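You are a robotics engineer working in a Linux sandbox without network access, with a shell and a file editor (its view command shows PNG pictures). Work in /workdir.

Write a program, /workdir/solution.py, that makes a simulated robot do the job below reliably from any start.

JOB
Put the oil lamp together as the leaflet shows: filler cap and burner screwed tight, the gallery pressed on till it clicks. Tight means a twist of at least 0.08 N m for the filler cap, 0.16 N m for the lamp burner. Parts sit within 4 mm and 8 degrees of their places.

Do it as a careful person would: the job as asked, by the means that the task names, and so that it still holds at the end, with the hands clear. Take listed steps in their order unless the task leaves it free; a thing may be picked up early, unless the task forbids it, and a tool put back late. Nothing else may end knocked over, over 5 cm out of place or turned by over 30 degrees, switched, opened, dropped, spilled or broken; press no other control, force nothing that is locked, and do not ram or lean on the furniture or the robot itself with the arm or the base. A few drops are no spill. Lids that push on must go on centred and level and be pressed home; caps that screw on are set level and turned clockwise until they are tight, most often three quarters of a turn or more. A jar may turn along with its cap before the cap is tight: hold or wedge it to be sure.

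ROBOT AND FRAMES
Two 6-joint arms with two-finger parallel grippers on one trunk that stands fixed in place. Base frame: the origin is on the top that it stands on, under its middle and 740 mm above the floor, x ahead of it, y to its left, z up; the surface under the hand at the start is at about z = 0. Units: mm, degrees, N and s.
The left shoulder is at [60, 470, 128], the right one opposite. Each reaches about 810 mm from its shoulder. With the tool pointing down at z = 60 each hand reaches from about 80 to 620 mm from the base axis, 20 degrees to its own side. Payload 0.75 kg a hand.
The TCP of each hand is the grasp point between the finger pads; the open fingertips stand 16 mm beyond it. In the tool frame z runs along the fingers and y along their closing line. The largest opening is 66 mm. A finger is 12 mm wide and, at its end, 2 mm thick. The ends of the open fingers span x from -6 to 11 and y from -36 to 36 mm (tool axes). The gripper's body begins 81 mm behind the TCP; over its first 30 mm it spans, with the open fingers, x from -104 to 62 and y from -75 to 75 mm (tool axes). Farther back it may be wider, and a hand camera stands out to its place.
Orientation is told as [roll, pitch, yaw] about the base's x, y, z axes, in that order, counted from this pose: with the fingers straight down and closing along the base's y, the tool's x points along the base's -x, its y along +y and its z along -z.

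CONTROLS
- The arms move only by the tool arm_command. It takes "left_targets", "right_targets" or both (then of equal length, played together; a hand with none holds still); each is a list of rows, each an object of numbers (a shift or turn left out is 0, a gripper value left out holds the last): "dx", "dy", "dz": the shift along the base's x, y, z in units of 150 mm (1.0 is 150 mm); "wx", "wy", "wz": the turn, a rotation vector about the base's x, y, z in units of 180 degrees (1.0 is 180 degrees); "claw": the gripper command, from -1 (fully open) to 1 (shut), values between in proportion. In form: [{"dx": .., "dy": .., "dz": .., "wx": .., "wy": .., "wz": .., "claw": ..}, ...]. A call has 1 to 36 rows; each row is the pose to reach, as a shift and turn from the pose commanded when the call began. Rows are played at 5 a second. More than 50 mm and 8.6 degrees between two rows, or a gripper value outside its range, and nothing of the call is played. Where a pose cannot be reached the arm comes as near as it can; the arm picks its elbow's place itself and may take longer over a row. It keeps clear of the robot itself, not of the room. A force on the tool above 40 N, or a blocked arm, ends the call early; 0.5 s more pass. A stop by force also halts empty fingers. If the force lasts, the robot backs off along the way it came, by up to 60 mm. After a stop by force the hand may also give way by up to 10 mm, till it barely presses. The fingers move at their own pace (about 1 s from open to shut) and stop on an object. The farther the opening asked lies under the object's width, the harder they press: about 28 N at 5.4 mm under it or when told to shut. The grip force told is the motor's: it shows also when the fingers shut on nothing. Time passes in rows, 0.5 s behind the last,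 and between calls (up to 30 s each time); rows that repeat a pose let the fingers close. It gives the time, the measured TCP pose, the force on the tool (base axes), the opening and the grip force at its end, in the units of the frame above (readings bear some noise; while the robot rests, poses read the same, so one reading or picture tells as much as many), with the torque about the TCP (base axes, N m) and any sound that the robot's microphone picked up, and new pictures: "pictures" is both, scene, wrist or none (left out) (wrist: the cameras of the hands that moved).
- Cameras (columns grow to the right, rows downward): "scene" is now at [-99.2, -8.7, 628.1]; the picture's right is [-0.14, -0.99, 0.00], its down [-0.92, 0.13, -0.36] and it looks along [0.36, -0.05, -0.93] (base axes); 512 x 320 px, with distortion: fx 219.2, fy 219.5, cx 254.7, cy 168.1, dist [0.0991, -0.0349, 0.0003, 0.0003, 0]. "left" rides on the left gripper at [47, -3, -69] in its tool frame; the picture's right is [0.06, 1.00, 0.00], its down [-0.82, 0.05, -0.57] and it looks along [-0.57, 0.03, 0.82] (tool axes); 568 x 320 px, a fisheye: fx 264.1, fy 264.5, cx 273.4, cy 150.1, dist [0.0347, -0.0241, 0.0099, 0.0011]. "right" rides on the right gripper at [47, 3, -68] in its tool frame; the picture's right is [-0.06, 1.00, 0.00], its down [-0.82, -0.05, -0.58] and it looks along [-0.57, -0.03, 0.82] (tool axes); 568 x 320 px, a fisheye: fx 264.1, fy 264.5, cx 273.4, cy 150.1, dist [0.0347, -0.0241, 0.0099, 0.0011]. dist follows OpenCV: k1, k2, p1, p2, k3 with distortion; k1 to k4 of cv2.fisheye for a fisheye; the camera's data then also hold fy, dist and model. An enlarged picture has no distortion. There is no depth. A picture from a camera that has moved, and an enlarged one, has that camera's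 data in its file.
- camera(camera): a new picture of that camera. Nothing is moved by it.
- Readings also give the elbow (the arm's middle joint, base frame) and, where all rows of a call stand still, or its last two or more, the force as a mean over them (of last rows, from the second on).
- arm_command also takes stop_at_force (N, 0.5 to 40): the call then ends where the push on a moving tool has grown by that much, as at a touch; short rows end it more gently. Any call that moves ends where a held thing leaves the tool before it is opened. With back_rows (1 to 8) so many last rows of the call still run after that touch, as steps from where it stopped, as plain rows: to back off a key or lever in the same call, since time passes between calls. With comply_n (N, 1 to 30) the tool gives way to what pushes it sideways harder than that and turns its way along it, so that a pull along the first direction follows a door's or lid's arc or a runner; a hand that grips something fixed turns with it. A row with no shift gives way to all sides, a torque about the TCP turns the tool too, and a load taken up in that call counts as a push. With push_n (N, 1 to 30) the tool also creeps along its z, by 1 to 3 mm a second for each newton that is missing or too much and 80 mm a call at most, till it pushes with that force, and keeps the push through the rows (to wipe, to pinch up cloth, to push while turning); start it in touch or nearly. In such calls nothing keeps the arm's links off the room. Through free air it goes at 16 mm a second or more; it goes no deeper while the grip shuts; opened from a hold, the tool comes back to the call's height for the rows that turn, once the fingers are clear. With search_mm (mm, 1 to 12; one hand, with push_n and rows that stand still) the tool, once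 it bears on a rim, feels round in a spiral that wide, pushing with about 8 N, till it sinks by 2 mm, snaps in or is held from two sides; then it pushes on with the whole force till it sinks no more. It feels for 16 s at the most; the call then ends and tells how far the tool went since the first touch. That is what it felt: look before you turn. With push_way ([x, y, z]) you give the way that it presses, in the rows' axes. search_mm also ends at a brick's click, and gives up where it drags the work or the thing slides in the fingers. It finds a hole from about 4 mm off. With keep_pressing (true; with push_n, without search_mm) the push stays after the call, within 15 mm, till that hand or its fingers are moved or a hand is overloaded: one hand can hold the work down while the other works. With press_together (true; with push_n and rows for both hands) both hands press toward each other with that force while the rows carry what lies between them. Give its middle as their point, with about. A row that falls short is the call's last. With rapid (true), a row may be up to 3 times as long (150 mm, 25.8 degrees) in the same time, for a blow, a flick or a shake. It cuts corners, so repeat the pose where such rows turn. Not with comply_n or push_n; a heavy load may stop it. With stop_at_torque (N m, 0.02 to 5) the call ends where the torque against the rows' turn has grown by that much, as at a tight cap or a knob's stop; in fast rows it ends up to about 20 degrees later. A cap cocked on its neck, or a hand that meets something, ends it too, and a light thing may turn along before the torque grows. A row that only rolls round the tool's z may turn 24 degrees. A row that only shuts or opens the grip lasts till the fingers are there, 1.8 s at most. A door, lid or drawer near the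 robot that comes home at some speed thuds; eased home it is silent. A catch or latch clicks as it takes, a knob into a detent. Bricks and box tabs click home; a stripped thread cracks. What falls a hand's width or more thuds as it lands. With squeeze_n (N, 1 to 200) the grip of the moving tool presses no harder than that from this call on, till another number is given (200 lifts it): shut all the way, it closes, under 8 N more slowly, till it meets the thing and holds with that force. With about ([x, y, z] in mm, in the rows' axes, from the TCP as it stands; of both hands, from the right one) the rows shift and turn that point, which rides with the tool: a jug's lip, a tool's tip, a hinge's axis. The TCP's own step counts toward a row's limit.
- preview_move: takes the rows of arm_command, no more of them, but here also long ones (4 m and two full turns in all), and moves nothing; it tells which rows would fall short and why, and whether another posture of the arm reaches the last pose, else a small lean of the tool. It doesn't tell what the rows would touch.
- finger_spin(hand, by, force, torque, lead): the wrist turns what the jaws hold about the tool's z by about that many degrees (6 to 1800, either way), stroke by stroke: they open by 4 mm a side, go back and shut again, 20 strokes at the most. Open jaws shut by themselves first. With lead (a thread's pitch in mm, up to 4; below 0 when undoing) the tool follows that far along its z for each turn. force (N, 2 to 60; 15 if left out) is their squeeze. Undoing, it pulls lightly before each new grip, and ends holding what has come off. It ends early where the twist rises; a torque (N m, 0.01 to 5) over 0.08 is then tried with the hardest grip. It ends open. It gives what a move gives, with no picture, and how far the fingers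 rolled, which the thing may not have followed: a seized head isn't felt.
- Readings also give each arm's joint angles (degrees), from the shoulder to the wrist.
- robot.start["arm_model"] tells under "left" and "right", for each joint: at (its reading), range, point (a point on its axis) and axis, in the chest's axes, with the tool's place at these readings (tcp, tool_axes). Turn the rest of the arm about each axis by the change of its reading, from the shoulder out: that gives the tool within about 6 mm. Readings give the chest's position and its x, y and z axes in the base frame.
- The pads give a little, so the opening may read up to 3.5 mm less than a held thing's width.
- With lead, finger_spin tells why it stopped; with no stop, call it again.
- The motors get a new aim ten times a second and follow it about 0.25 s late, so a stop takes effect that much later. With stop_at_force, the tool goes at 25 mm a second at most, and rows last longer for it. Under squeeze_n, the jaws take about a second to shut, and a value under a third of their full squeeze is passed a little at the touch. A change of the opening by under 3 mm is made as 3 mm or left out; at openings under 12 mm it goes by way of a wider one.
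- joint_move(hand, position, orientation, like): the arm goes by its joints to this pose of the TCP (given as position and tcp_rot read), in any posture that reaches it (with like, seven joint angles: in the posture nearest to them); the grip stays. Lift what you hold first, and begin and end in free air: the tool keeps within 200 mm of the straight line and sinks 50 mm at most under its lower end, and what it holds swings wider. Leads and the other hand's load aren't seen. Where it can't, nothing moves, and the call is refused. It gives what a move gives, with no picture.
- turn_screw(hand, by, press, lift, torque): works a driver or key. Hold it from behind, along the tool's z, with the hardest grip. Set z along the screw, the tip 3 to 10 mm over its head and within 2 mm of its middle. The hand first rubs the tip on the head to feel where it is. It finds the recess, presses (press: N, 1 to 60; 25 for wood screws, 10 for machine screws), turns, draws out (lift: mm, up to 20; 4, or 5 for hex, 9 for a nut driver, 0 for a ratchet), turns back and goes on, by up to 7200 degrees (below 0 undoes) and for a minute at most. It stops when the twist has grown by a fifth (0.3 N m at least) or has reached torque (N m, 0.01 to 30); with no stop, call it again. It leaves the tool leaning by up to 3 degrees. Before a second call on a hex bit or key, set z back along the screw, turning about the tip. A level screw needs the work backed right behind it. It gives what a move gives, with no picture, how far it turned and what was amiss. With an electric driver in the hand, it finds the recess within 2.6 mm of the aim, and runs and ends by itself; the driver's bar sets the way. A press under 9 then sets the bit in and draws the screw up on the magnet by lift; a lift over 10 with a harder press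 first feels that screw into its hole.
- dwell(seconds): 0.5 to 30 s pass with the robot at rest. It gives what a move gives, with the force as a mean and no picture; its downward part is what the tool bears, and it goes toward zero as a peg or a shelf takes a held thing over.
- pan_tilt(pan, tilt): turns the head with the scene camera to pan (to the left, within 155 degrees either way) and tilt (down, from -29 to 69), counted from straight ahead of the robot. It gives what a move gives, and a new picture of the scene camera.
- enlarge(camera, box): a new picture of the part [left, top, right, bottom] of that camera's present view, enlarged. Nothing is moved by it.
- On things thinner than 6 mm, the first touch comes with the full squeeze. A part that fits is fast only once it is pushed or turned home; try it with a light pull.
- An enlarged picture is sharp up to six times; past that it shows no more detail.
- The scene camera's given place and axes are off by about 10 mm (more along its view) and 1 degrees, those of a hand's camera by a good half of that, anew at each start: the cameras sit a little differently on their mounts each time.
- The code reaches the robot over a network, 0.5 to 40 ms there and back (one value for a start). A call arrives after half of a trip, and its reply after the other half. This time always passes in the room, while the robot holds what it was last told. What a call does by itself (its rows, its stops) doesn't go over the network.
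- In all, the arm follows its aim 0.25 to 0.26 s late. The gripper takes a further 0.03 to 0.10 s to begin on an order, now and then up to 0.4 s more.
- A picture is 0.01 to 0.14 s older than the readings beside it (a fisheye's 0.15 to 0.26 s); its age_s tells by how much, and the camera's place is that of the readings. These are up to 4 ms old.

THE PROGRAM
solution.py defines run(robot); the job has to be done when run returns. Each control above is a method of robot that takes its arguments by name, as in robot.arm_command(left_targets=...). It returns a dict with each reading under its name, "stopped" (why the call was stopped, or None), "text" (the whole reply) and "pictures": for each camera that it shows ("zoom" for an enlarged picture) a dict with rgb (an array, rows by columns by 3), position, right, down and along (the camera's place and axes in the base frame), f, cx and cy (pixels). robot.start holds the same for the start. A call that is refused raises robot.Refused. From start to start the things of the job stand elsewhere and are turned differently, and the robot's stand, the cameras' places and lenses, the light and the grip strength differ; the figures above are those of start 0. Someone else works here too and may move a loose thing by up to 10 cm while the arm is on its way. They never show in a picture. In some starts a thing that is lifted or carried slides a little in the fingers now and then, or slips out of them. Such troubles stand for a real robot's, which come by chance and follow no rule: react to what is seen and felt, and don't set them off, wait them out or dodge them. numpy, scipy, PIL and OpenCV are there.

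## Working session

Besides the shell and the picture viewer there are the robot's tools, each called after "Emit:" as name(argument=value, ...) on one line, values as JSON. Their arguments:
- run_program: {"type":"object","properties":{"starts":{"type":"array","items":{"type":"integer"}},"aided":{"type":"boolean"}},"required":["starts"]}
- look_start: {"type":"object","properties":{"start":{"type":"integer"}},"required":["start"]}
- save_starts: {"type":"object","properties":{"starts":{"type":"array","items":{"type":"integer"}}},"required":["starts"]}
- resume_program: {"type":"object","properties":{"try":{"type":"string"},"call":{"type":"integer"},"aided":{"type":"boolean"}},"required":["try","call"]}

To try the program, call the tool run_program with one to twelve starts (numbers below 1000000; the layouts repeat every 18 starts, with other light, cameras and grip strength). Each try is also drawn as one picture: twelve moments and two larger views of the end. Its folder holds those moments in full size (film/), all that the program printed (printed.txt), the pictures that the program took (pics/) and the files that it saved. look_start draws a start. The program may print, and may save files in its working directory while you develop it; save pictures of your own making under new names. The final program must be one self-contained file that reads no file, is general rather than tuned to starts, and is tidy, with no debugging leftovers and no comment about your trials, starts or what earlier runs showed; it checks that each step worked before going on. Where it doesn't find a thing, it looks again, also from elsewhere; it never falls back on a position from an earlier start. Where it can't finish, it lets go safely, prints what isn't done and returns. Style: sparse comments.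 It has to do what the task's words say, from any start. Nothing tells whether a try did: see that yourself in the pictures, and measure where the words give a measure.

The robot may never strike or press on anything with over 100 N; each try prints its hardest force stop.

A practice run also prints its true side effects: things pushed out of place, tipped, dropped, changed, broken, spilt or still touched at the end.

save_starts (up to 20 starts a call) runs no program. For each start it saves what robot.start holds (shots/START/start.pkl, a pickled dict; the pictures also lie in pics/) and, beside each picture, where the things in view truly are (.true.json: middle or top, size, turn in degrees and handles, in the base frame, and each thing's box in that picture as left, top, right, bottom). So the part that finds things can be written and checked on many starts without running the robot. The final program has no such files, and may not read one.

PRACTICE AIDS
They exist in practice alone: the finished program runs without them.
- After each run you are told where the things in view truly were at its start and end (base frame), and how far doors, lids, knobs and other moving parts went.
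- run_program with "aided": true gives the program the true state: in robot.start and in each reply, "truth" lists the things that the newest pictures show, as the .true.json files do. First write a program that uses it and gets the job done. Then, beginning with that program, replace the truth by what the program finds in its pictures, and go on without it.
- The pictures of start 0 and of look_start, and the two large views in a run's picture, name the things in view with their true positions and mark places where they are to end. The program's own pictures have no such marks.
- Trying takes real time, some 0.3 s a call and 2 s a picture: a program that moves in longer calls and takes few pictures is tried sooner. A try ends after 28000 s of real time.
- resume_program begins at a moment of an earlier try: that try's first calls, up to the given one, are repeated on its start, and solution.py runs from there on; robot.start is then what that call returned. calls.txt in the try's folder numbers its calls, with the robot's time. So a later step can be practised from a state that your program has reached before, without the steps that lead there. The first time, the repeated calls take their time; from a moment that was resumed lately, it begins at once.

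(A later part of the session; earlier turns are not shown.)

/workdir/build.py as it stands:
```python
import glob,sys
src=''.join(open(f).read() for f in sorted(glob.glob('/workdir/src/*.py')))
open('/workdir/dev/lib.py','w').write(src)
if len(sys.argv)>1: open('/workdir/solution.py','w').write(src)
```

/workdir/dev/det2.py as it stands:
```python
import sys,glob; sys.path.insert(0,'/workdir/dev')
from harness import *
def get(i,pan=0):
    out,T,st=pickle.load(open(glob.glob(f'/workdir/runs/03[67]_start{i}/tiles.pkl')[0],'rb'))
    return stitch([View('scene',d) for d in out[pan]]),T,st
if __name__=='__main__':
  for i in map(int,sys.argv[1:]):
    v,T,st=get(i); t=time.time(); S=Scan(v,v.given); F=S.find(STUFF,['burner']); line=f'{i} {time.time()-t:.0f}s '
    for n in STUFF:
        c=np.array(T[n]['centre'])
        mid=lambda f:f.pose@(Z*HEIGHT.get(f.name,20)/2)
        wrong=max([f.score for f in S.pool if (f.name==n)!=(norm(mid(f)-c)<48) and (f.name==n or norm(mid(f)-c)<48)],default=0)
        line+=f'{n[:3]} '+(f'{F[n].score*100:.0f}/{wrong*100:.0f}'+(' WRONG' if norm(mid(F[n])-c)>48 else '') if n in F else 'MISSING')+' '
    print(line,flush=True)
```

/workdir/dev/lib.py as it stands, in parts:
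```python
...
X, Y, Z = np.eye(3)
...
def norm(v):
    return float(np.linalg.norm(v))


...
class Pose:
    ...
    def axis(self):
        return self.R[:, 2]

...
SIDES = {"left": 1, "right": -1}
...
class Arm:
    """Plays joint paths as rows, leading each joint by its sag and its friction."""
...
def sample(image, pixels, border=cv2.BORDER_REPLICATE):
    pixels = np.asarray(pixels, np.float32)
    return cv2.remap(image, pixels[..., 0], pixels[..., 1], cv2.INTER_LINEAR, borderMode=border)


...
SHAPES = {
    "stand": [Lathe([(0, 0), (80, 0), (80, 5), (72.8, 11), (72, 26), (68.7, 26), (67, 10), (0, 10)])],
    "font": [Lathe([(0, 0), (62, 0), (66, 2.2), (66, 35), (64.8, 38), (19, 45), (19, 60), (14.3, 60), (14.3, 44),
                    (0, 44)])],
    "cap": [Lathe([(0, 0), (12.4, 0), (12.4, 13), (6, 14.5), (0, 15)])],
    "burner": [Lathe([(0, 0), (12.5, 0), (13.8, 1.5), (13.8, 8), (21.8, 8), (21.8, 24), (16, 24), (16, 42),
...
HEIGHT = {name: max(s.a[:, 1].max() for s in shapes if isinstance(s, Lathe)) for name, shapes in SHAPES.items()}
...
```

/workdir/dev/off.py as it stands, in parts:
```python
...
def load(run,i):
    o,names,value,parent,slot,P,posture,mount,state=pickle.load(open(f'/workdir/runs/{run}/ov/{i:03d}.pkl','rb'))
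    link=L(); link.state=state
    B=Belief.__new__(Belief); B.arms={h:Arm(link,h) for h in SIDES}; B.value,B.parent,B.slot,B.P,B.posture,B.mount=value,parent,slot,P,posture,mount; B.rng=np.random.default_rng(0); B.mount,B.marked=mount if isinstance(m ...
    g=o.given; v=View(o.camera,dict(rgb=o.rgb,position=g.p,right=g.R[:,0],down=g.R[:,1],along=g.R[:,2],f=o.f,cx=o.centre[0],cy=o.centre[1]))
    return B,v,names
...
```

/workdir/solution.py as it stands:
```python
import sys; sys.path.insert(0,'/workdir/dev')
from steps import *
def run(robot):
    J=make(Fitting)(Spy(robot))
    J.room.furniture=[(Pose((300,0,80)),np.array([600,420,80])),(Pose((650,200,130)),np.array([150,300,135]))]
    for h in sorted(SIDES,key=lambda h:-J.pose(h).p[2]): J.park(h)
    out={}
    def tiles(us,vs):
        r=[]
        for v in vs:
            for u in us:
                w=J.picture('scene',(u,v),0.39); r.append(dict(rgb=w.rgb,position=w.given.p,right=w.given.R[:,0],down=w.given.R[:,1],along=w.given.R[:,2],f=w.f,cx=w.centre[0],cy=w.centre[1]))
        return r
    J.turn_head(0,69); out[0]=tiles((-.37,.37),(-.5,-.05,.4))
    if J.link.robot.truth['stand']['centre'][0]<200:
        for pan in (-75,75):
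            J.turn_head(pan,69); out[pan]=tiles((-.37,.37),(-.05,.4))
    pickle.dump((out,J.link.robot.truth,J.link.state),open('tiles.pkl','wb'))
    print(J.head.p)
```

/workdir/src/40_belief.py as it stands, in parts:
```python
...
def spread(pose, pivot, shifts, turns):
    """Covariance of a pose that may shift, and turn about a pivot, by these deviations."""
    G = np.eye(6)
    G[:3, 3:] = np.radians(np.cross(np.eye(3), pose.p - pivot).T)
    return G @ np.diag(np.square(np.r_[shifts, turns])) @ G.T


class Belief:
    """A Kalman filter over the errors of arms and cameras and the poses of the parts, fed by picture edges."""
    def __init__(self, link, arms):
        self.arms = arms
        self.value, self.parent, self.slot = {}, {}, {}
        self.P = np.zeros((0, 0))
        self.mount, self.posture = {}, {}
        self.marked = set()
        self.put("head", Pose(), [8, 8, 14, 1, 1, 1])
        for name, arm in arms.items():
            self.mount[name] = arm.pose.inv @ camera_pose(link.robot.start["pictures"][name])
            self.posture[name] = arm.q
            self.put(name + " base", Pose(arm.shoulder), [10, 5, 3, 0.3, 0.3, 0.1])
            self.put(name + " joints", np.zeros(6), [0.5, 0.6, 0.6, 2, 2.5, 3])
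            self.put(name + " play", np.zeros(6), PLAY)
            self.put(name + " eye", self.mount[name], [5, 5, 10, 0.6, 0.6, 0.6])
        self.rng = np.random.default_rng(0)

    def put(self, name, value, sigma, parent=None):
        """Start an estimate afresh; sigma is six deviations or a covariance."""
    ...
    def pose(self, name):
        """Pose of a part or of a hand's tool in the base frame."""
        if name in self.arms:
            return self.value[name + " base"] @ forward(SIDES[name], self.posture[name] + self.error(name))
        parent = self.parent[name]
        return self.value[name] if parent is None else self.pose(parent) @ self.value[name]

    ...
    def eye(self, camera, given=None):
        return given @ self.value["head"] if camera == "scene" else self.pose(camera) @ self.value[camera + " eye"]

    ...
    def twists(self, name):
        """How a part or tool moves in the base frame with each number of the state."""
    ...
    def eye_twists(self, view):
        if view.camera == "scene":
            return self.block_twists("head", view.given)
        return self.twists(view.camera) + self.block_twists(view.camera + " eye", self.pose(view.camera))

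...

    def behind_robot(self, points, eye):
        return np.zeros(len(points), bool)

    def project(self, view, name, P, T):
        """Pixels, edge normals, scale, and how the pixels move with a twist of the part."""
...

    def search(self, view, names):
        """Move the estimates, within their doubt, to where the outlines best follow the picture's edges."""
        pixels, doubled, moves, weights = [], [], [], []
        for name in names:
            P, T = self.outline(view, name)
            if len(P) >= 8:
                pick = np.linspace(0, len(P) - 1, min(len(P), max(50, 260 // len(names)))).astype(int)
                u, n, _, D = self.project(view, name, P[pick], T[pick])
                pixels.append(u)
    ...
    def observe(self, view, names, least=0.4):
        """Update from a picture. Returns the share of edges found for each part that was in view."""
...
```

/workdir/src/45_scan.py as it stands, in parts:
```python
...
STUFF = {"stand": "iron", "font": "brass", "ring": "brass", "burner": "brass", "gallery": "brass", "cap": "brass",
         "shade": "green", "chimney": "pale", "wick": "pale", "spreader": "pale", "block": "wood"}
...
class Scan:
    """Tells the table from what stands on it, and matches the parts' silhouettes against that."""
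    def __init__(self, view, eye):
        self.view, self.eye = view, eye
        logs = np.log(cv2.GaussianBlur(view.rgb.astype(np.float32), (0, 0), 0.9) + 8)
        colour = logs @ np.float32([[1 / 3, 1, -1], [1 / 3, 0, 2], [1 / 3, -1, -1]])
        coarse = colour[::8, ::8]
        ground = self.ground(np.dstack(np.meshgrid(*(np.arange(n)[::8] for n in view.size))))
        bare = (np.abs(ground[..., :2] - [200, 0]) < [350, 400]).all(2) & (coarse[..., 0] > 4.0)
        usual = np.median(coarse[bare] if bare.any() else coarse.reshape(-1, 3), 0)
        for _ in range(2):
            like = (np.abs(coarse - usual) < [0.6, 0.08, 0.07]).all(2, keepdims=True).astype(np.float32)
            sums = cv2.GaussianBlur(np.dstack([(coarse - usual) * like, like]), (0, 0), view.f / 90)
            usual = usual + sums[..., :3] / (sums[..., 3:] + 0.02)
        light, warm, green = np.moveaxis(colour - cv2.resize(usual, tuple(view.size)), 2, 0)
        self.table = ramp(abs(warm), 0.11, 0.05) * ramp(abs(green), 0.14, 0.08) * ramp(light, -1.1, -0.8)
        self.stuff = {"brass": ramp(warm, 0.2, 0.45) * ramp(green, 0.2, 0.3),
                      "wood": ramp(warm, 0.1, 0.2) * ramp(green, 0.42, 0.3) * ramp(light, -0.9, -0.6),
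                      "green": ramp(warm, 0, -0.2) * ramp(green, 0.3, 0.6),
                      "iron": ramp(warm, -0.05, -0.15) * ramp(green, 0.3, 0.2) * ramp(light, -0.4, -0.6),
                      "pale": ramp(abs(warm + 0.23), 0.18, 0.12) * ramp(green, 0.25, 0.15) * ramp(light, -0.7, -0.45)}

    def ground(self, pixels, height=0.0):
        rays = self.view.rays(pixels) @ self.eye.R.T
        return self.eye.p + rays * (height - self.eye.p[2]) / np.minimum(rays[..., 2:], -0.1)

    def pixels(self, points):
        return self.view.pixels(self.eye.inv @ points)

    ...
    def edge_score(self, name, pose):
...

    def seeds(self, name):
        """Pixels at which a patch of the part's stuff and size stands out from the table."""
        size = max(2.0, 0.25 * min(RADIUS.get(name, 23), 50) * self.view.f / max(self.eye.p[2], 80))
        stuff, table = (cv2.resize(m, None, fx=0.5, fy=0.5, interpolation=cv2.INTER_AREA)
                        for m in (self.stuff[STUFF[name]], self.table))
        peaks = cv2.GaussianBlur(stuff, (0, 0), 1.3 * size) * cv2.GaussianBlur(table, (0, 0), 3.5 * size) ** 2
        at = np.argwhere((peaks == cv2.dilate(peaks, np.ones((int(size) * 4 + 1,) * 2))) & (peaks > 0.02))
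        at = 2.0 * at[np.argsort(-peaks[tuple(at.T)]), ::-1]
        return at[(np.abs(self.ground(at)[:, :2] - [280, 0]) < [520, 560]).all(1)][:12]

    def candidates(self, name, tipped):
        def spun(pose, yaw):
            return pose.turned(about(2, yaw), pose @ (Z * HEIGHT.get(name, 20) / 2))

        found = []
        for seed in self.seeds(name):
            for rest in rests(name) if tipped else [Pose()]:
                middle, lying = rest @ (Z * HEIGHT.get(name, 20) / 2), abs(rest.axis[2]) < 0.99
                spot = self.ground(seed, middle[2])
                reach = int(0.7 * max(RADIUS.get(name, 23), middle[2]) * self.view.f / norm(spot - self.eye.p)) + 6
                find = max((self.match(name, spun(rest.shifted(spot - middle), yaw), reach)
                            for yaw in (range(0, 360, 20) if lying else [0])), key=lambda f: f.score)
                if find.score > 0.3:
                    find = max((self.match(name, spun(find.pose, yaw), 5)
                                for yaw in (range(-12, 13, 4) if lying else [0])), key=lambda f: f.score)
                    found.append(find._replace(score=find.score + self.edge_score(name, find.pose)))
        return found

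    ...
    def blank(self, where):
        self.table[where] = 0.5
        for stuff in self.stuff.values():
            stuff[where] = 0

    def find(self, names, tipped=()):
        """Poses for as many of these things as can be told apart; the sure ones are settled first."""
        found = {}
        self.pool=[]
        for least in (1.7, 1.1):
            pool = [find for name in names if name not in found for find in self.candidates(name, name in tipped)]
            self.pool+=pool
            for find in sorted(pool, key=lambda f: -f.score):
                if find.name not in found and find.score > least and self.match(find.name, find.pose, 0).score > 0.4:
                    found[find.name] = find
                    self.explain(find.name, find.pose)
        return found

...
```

View /workdir/pics/a.png

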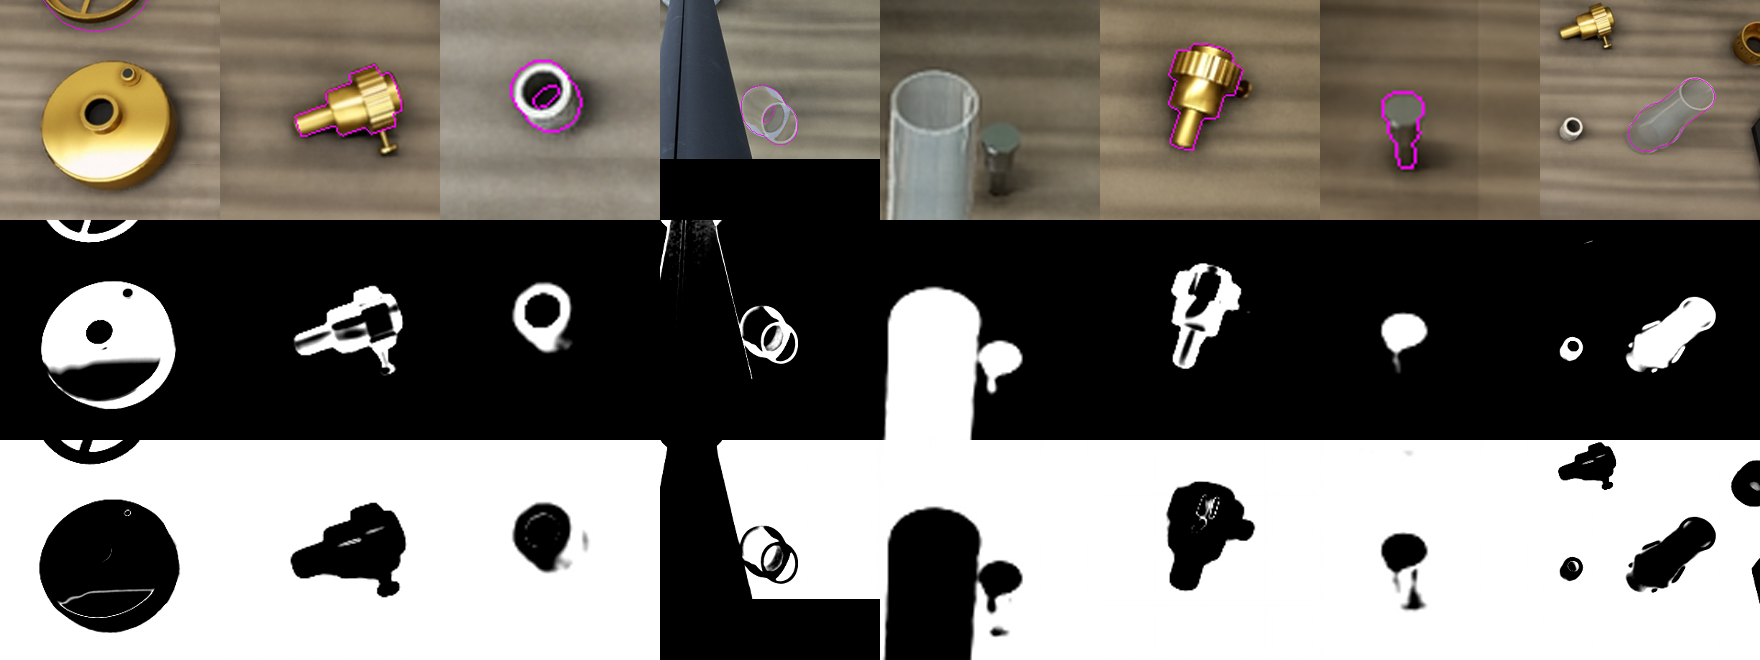

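```bash
cd /workdir && python3 - <<'E'
s=open('src/45_scan.py').read()
s=s.replace("""                    found.append(find._replace(score=find.score + self.edge_score(name, find.pose)))
""","""                    detail = self.edge_score(name, find.pose) - (0 if lying else self.top_misfit(name, find.pose))
                    found.append(find._replace(score=find.score + detail))
""")
s=s.replace("    def seeds(self",'''    def top_misfit(self, name, pose):
        """The wick and the spreader look alike, but only the wick has a dark bore."""
        if name not in ("wick", "spreader"):
            return 0.0
        top = pose @ (Z * HEIGHT[name]) if pose.axis[2] > 0 else pose.p
        solid = float(sample(self.stuff["pale"], self.pixels(top) + np.mgrid[-1:2, -1:2].T).mean())
        return 0.6 * (solid if name == "wick" else 1 - solid)

    def seeds(self''')
s=s.replace("        for least in (1.7, 1.1):","        for least in (1.7, 1.0):").replace("find.pose, 0).score > 0.4:","find.pose, 0).score > 0.3:")
s=s.replace('''        self.stuff = {"brass"''','''        self.paper = (light > 0.2) & (warm < -0.03)
        self.stuff = {"brass"''')
s+='''
    def leaflet(self):
        """Pixels along the leaflet's foot, if it shows; it is taken out of the maps."""
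        rows, columns = np.nonzero(self.paper)
        ahead = np.zeros(self.paper.shape, np.uint8)
        ahead[rows, columns] = (np.abs(self.ground(np.c_[columns, rows])[:, :2] - [900, 250]) < [650, 600]).all(1)
        ahead = cv2.morphologyEx(ahead, cv2.MORPH_CLOSE, np.ones((5, 5), np.uint8))
        blobs = cv2.findContours(ahead, cv2.RETR_EXTERNAL, cv2.CHAIN_APPROX_NONE)[0]
        sheet = np.zeros_like(ahead)
        cv2.drawContours(sheet, sorted(blobs, key=cv2.contourArea)[-1:], -1, 1, -1)
        sheet = cv2.morphologyEx(sheet, cv2.MORPH_OPEN, np.ones((45, 45), np.uint8))
        columns = np.flatnonzero(sheet.any(0))
        if len(columns) < 100:
            return None
        rows = len(sheet) - sheet[::-1, columns].argmax(0)
        self.blank(cv2.dilate(sheet, np.ones((5, 5), np.uint8)) > 0)
        return np.c_[columns, rows][rows > np.percentile(rows, 75) - 20]
'''
open('src/45_scan.py','w').write(s)

s=open('src/40_belief.py').read()
s=s.replace("[8, 8, 14, 1, 1, 1]","[10, 10, 20, 1.2, 1.2, 1.2]")
s=s.replace('''        if view.camera == "scene":
            keep[keep] = ~self.behind_robot(pose @ P[keep], eye.p)
''','').replace('''    def behind_robot(self, points, eye):
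        return np.zeros(len(points), bool)

''','')
s=s.replace("    def search(self, view, names):",'''    def spot(self, view, name, pose):
        """Start a part's estimate where a picture shows it, tied to the errors of that camera."""
        middle, lying = Z * HEIGHT[name] / 2, abs(pose.axis[2]) < 0.99
        self.put(name, pose, spread(pose, pose @ middle, [60, 60, 0.01 + lying], [0.01 + lying] * 2 + [0.01 + 6 * lying]))
        J = self.project(view, name, middle[None], X[None])[3][0] @ (self.twists(name) - self.eye_twists(view))
        self.P -= self.P @ J.T @ np.linalg.solve(J @ self.P @ J.T + 4 * np.eye(2), J @ self.P)
        self.marked.discard(name)

    def search(self, view, names):''')
open('src/40_belief.py','w').write(s)
E
python3 build.py; cd dev; cat > det4.py <<'E'
from det2 import *
class L: pass
for i in map(int,sys.argv[1:]):
    v,T,st=get(i); t=time.time()
    link=L(); link.state=st; link.robot=L(); link.robot.start=pickle.load(open('/workdir/shots/0/start.pkl','rb'))
    B=Belief(link,{h:Arm(link,h) for h in SIDES})
    S=Scan(v,v.given); foot=S.leaflet(); F={}; pool=[]; sh={}
    for names in (['stand','shade'],[n for n in STUFF if n not in('stand','shade')]):
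        f=S.find(names,['burner']); F.update(f); pool+=S.pool
        for n in f:
            if n in SHAPES: B.spot(v,n,f[n].pose)
        sh.update(B.observe(v,B.parts)); S.eye=B.eye('scene',v.given)
    line=f'{i} {time.time()-t:.0f}s z{B.value["head"].p[2]:.0f} '
    for n in STUFF:
        c=np.array(T[n]['centre'])
        mid=lambda f:f.pose@(Z*HEIGHT.get(f.name,20)/2)
        wrong=max([f.score for f in pool if f.name==n and norm(mid(f)-c)>48],default=0)
        line+=f'{n[:3]} '+(f'{F[n].score*100:.0f}/{wrong*100:.0f}/{sh.get(n,0)*100:.0f}'+(' WRONG' if norm(mid(F[n])-c)>48 else '') if n in F else 'MISSING')+' '
    g=S.ground(foot); d=np.array(T['stand']['centre'])-B.pose('stand').p; c=np.array(T['leaflet']['centre'])-d
    print(line,'leaf',np.array([np.median(g[:,0])-c[0],g[:,1].min()-c[1],g[:,1].max()-c[1]]).round(),flush=True)
E
python3 det4.py $(seq 18 35)
```

```text
18 3s z26 sta 175/75/91 fon 226/87/82 rin 241/70/88 bur 149/132/84 gal 229/102/85 cap 237/107/93 sha 197/0/78 chi 149/0/72 wic 206/68/84 spr 160/118/92 blo 165/135/0  leaf [ -92. -203.  227.]
19 3s z-7 sta 206/76/95 fon 218/88/93 rin 242/0/95 bur 162/121/89 gal 228/81/87 cap 239/131/98 sha 202/0/84 chi MISSING wic 193/101/91 spr 197/80/89 blo 160/114/0  leaf [-100. -200.  235.]
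20 4s z-4 sta 210/64/94 fon 224/90/85 rin 240/0/96 bur 156/152/85 gal 228/113/87 cap 242/107/96 sha 217/0/83 chi 170/78/79 wic 216/100/81 spr 235/147/87 blo 159/117/0  leaf [ -97. -205.  235.]
21 3s z12 sta 208/72/91 fon 230/101/88 rin 235/0/86 bur 170/137/88 gal 227/133/85 cap 239/99/98 sha 220/0/80 chi 161/83/82 wic 203/79/84 spr 169/75/95 blo 162/0/0  leaf [ -88. -216.  218.]
22 6s z-1 sta 215/74/89 fon 232/89/90 rin 235/0/91 bur 165/150/84 gal 236/134/95 cap 231/100/98 sha 218/0/85 chi 159/65/72 wic 218/77/88 spr 167/73/97 blo 161/0/0  leaf [ -97. -203.  232.]
23 5s z-5 sta 217/74/93 fon 233/77/90 rin 239/0/88 bur 166/135/89 gal 223/91/80 cap 233/104/100 sha 226/0/84 chi 160/68/79 wic 183/75/81 spr 159/72/95 blo 169/0/0  leaf [ -94. -206.  237.]
24 3s z10 sta 214/73/88 fon 225/102/89 rin 234/63/86 bur 187/133/87 gal 222/95/84 cap 238/88/97 sha 214/0/82 chi 162/76/78 wic 185/55/80 spr 140/99/85 blo 162/0/0  leaf [ -92. -205.  234.]
25 4s z4 sta 203/69/91 fon 231/87/90 rin 237/0/91 bur 164/144/87 gal 221/93/78 cap 242/113/100 sha 224/0/84 chi 174/65/82 wic 204/86/77 spr 178/79/87 blo 164/0/0  leaf [ -90. -208.  230.]
26 3s z13 sta 217/71/91 fon 229/0/89 rin 236/0/87 bur 211/137/88 gal 228/128/90 cap 226/97/97 sha 214/0/81 chi 179/76/79 wic 203/88/89 spr 178/104/94 blo 162/0/0  leaf [ -91. -210.  229.]
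27 3s z-4 sta 210/74/89 fon 228/0/91 rin 235/0/86 bur 204/123/87 gal 237/117/89 cap 245/103/100 sha 221/0/83 chi 179/77/85 wic 217/75/91 spr 162/83/80 blo 166/0/0  leaf [ -95. -206.  236.]
28 5s z9 sta 222/71/93 fon 229/73/88 rin 244/67/96 bur 167/165/85 gal 235/90/93 cap 235/117/96 sha 229/0/88 chi 181/79/78 wic 222/81/91 spr 165/109/92 blo 158/0/0  leaf [ -92. -210.  229.]
29 6s z-0 sta 222/74/91 fon 227/0/92 rin 234/0/87 bur 164/133/89 gal 234/118/88 cap 244/112/95 sha 226/0/84 chi 177/76/81 wic 198/97/83 spr 207/72/90 blo 170/0/0  leaf [ -92. -205.  226.]
30 4s z-18 sta 196/77/87 fon 229/0/85 rin 231/0/86 bur 207/135/85 gal 226/126/81 cap 228/102/95 sha 199/0/77 chi 178/85/73 wic 225/101/92 spr 222/111/80 blo 166/0/0  leaf [ -90. -212.  224.]
31 3s z-21 sta 183/74/90 fon 223/81/87 rin 244/0/93 bur 217/138/91 gal 226/131/84 cap 239/101/100 sha 186/0/82 chi 173/74/82 wic 229/68/94 spr 177/103/97 blo 166/0/0  leaf [ -93. -208.  234.]
32 4s z-14 sta 187/72/93 fon 236/79/92 rin 240/0/91 bur 174/133/85 gal 234/122/91 cap 239/120/99 sha 206/0/88 chi 179/80/83 wic 221/23/93 spr 117/91/92 blo 165/111/0  leaf [ -92. -211.  232.]
33 3s z-3 sta 215/71/93 fon 233/0/90 rin 238/0/94 bur 142/137/79 gal 221/98/77 cap 244/120/92 sha 223/0/84 chi 167/79/77 wic 220/94/81 spr 190/98/91 blo 163/0/0  leaf [ -94. -203.  229.]
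34 4s z2 sta 218/71/92 fon 228/82/87 rin 242/77/96 bur 218/122/88 gal 219/114/75 cap 248/74/96 sha 218/0/84 chi 164/97/80 wic 212/71/76 spr 164/85/88 blo 166/0/0  leaf [ -95. -208.  231.]
35 4s z-12 sta 203/71/93 fon 232/0/91 rin 241/0/91 bur 205/129/82 gal 232/110/88 cap 249/100/97 sha 224/0/86 chi 174/66/84 wic 179/35/92 spr 135/125/91 blo 163/0/0  leaf [ -95. -204.  240.]
```

```bash
cd /workdir && wc -l src/*.py dev/*.py && cat build.py
```

```text
    83 src/10_geom.py
   194 src/20_arm.py
   155 src/30_vision.py
    58 src/35_parts.py
   272 src/40_belief.py
   198 src/45_scan.py
   169 src/50_room.py
   197 src/60_hands.py
   197 src/70_moves.py
   144 src/75_fit.py
    12 dev/an1.py
    22 dev/an10.py
    10 dev/an11.py
    11 dev/an12.py
    11 dev/an13.py
    17 dev/an2.py
     7 dev/an3.py
    50 dev/an4.py
    66 dev/an5.py
    36 dev/an6.py
    13 dev/an7.py
    11 dev/an8.py
    22 dev/an9.py
    88 dev/base.py
    23 dev/det0.py
    23 dev/det1.py
    14 dev/det2.py
    11 dev/det3.py
    20 dev/det4.py
    77 dev/fitlib.py
    72 dev/harness.py
  1667 dev/lib.py
    17 dev/mont.py
    14 dev/off.py
    11 dev/prof.py
    42 dev/steps.py
    23 dev/t1.py
  4057 total
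import glob,sys
src=''.join(open(f).read() for f in sorted(glob.glob('/workdir/src/*.py')))
open('/workdir/dev/lib.py','w').write(src)
if len(sys.argv)>1: open('/workdir/solution.py','w').write(src)
```

```bash
cd /workdir && cat src/00* 2>/dev/null; cat src/10_geom.py src/20_arm.py
```

```text
from collections import namedtuple
from itertools import islice

import cv2
import numpy as np
from scipy.spatial.transform import Rotation

X, Y, Z = np.eye(3)
DOWN = np.diag([-1.0, 1.0, -1.0])


def norm(v):
    return float(np.linalg.norm(v))


def unit(v):
    v = np.asarray(v, float)
    return v / np.maximum(np.linalg.norm(v, axis=-1, keepdims=True), 1e-9)


def wrap(a):
    return (np.asarray(a) + 180.0) % 360.0 - 180.0


def rot(v):
    """Matrix of a rotation vector given in degrees."""
    return cv2.Rodrigues(np.radians(np.asarray(v, float)))[0]


def unrot(R):
    return np.degrees(Rotation.from_matrix(R).as_rotvec())


def angle(a, b):
    return float(np.degrees(np.arctan2(norm(np.cross(a, b)), np.dot(a, b))))


def bearing(v):
    return float(np.degrees(np.arctan2(v[1], v[0])))


def heading(a):
    return np.array([np.cos(np.radians(a)), np.sin(np.radians(a)), 0.0])


def swing(a, b):
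    """The shortest rotation that takes direction a to direction b."""
    axis = np.cross(a, b)
    if norm(axis) < 1e-9:
        axis = np.cross(a, X if abs(unit(a)[0]) < 0.9 else Y)
    return rot(unit(axis) * angle(a, b))


class Pose:
    def __init__(self, p=(0, 0, 0), R=None):
        self.p = np.array(p, float)
        self.R = np.eye(3) if R is None else np.array(R, float)

    def __matmul__(self, other):
        if isinstance(other, Pose):
            return Pose(self.p + self.R @ other.p, self.R @ other.R)
        return np.asarray(other, float) @ self.R.T + self.p

    @property
    def inv(self):
        return Pose(-self.R.T @ self.p, self.R.T)

    @property
    def axis(self):
        return self.R[:, 2]

    def shifted(self, d):
        return Pose(self.p + d, self.R)

    def turned(self, R, about):
        return Pose(about + R @ (self.p - about), R @ self.R)

    def nudged(self, d):
        """Shift by d[:3] and turn by d[3:], both in the parent's axes."""
        return Pose(self.p + d[:3], rot(d[3:]) @ self.R)

    def offset_to(self, other):
        return np.r_[other.p - self.p, unrot(other.R @ self.R.T)]


# ---------------------------------------------------------------- arms

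SIDES = {"left": 1, "right": -1}
OTHER = {"left": "right", "right": "left"}
UPPER = np.array([60.0, 0.0, 300.0])
FOREARM, HAND = 300.0, 200.0
LIMITS = np.array([[-150, 150], [-60, 70], [13, 172], [-175, 175], [12, 126], [-175, 175]], float)
FULL_OPEN = 66.0


def about(axis, degrees):
    """Rotations about one coordinate axis, for any number of angles."""
    a = np.radians(degrees)
    i, j = (axis + 1) % 3, (axis + 2) % 3
    R = np.zeros(np.shape(a) + (3, 3))
    R[..., axis, axis] = 1
    R[..., i, i] = R[..., j, j] = np.cos(a)
    R[..., j, i] = np.sin(a)
    R[..., i, j] = -np.sin(a)
    return R


def links(side, q):
    """TCP, tool axes, joint points and joint axes, from the shoulder."""
    q = np.moveaxis(np.asarray(q, float), -1, 0)
    waist = about(2, -side * q[0])
    elbow = waist @ about(1, q[1]) @ UPPER
    fore = waist @ about(1, q[1] + q[2]) @ about(2, -side * q[3])
    wrist = elbow + FOREARM * fore[..., 2]
    R = fore @ about(1, q[4]) @ about(2, -side * q[5])
    points = np.stack([0 * elbow, 0 * elbow, elbow, wrist, wrist, wrist], -2)
    axes = np.stack([-side * waist[..., 2], waist[..., 1], waist[..., 1],
                     -side * fore[..., 2], fore[..., 1], -side * R[..., 2]], -2)
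    return wrist + HAND * R[..., 2], R, points, axes


def forward(side, q):
    return Pose(*links(side, q)[:2])


def inverse(side, p, R):
    """Joint angles for TCP poses given from the shoulder; NaN where out of reach."""
    w = p - HAND * R[..., 2]
    waist = np.degrees(np.arctan2(w[..., 1], w[..., 0]))
    upper, crook = norm(UPPER), np.degrees(np.arctan2(UPPER[0], UPPER[2]))
    c = ((w * w).sum(-1) - upper ** 2 - FOREARM ** 2) / (2 * upper * FOREARM)
    bend = np.arccos(np.where(np.abs(c) < 1, c, np.nan))
    lean = np.degrees(np.arctan2(np.hypot(w[..., 0], w[..., 1]), w[..., 2])
                      - np.arctan2(FOREARM * np.sin(bend), upper + FOREARM * c))
    bend = np.degrees(bend)
    M = np.swapaxes(about(2, waist) @ about(1, lean + bend), -1, -2) @ R
    twist = np.degrees(np.arctan2(M[..., 1, 2], M[..., 0, 2]))
    pitch = np.degrees(np.arccos(np.clip(M[..., 2, 2], -1, 1)))
    roll = np.degrees(np.arctan2(M[..., 2, 1], -M[..., 2, 0]))
    return np.stack([-side * waist, lean - crook, bend + crook, -side * twist, pitch, -side * roll], -1)


def slack(q):
    """Degrees left to the nearest joint limit."""
    return np.nan_to_num(np.minimum(q - LIMITS[:, 0], LIMITS[:, 1] - q).min(-1), nan=-99.0)


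class Arm:
    """Plays joint paths as rows, leading each joint by its sag and its friction."""

    def __init__(self, link, name):
        self.link, self.name, self.side = link, name, SIDES[name]
        model = link.state["arm_model"][name]
        self.shoulder = np.array(link.state["chest position"]) + model["point"][1]
        self.load = 0.0
        self.aim = forward(self.side, self.q + self.give(self.q)[0])

    def reading(self, key):
        return np.array(self.link.state[f"{self.name}_{key}"], float)

    @property
    def opening(self):
        return float(self.reading("opening"))

    @property
    def pose(self):
        R = Rotation.from_euler("xyz", self.reading("tcp_rot"), degrees=True).as_matrix()
        return Pose(self.reading("position"), R @ DOWN)

    @property
    def q(self):
        return self.joints_at(self.pose)

    @property
    def lead(self):
        q = self.q
        return wrap(np.nan_to_num(inverse(self.side, self.aim.p, self.aim.R) - q - self.give(q)[0]))

    def joints_at(self, pose):
        coarse = np.delete(self.reading("joint angles"), 2)
        fine = inverse(self.side, pose.p - self.shoulder, pose.R)
        return fine if np.all(np.abs(fine - coarse) < 3) else coarse

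    def give(self, q):
        """Sag and half the friction band of each joint, in degrees."""
        tcp, _, points, axes = links(self.side, q)
        out = np.cross(axes[1], Z)
        elbow, wrist, tip = points[2] @ out, points[3] @ out, tcp @ out
        weight = 0.0098 * self.load
        at_elbow = 0.0115 * (wrist - elbow) + 0.003 * (tip - wrist) + weight * (tip - elbow)
        at_shoulder = at_elbow + (0.0188 + weight) * elbow
        sag = np.array([0, -0.2 * at_shoulder, -0.12 * at_elbow, 0, 0, 0])
        return sag, np.array([0.12, 0.38 + 0.09 * abs(at_shoulder), 0.35, 0.18, 0.22, 0.17])

    def play(self, path, hold=2, opening=None, touching=False, **options):
        """Follow joint angles, one set a row. Returns why it stopped, if it did."""
        before = last = self.q
        band = self.give(before)[1]
        lead, way, aims = np.clip(self.lead, -band, band), np.zeros(6), []
        for q in path:
            sag, band = self.give(q)
            moving = np.abs(q - last) > 0.04
            way = np.where(moving, np.sign(q - last), way)
            last = np.where(moving, q, last)
            lead = np.where(way != 0, way * band, lead)
            aims.append(q + sag + lead)
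        poses = self.spaced([self.aim] + [forward(self.side, a) for a in aims])
        poses += poses[-1:] * hold
        while len(poses) > 1:
            n = 36 if max(norm(poses[0].offset_to(p)[3:]) for p in poses[:37]) < 170 else 18
            stopped = self.send([poses[0].offset_to(p) for p in poses[1:n + 1]], opening, **options)
            if stopped:
                return stopped
            poses = poses[n:]
        if not touching:
            sag, band = self.give(self.q)
            slid = (way != 0) & ((np.abs(self.q - before) > 0.25) | (np.abs(self.q - path[-1]) < 0.05))
            self.aim = forward(self.side, self.q + sag + np.where(slid, way * band, np.clip(self.lead, -band, band)))
        return None

    @staticmethod
    def spaced(poses):
        out = poses[:1]
        for a, b in zip(poses, poses[1:]):
            d = a.offset_to(b)
            n = int(max(norm(d[:3]) / 49, norm(d[3:]) / 8.4)) + 1
            out += [a.nudged(d * (i + 1) / n) for i in range(n)]
        return out

    def send(self, steps, opening=None, **options):
        rows = [dict(zip(("dx", "dy", "dz", "wx", "wy", "wz"), map(float, np.r_[d[:3] / 150, d[3:] / 180])))
                for d in steps]
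        if opening is not None:
            for row in rows:
                row["claw"] = float(np.clip(1 - 2 * opening / FULL_OPEN, -1, 1))
        reply = self.link.call("arm_command", **{f"{self.name}_targets": rows}, **options)
        self.aim = forward(self.side, self.q) if reply["stopped"] else self.aim.nudged(steps[-1])
        return reply["stopped"]

    def settle(self, opening=None, press=0.0, **options):
        """Take the lead off the joints, so that they do not creep on; press is how far down to aim instead."""
        aim = forward(self.side, self.q + self.give(self.q)[0]).shifted(-press * Z)
        poses = self.spaced([self.aim, aim])[1:] + [aim] * (opening is not None)
        return self.send([self.aim.offset_to(pose) for pose in poses], opening, **options)

    def roll(self, degrees, step, sink=0.0, **options):
        """Turn about the tool's own axis alone; positive is clockwise seen from behind."""
        n = int(np.ceil(abs(degrees) / step))
        whole = np.r_[sink * self.aim.axis, degrees * self.aim.axis]
        return self.send([whole * (i + 1) / n for i in range(n)], **options)

    def paced(self, path, speed=40.0):
        """Resample a dense joint path into rows that start and end gently."""
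        path = np.vstack([self.q, path])
        tcp, R = links(self.side, path)[:2]
        cos = (np.einsum("nij,nij->n", R[1:], R[:-1]) - 1) / 2
        cost = np.maximum.reduce([np.linalg.norm(np.diff(tcp, axis=0), axis=1) / speed,
                                  np.degrees(np.arccos(np.clip(cos, -1, 1))) / min(8.0, speed / 3),
                                  np.abs(np.diff(path, axis=0)).max(1) / 12])
        s = np.r_[0, np.cumsum(cost + 1e-9)]
        n = int(np.ceil(s[-1])) + (2 if s[-1] > 0.5 else 0)
        pace = np.minimum(1, 0.35 * np.minimum(np.arange(n) + 1, n - np.arange(n)))
        at = np.cumsum(pace) / pace.sum() * s[-1]
        return np.stack([np.interp(at, s, column) for column in path.T], 1)


class Link:
    """The robot, and its latest readings."""

    def __init__(self, robot):
        self.robot = robot
        self.state = dict(robot.start)

    def call(self, control, **arguments):
        reply = getattr(self.robot, control)(**arguments)
        self.state.update({k: v for k, v in reply.items() if k != "pictures"})
        return reply
```

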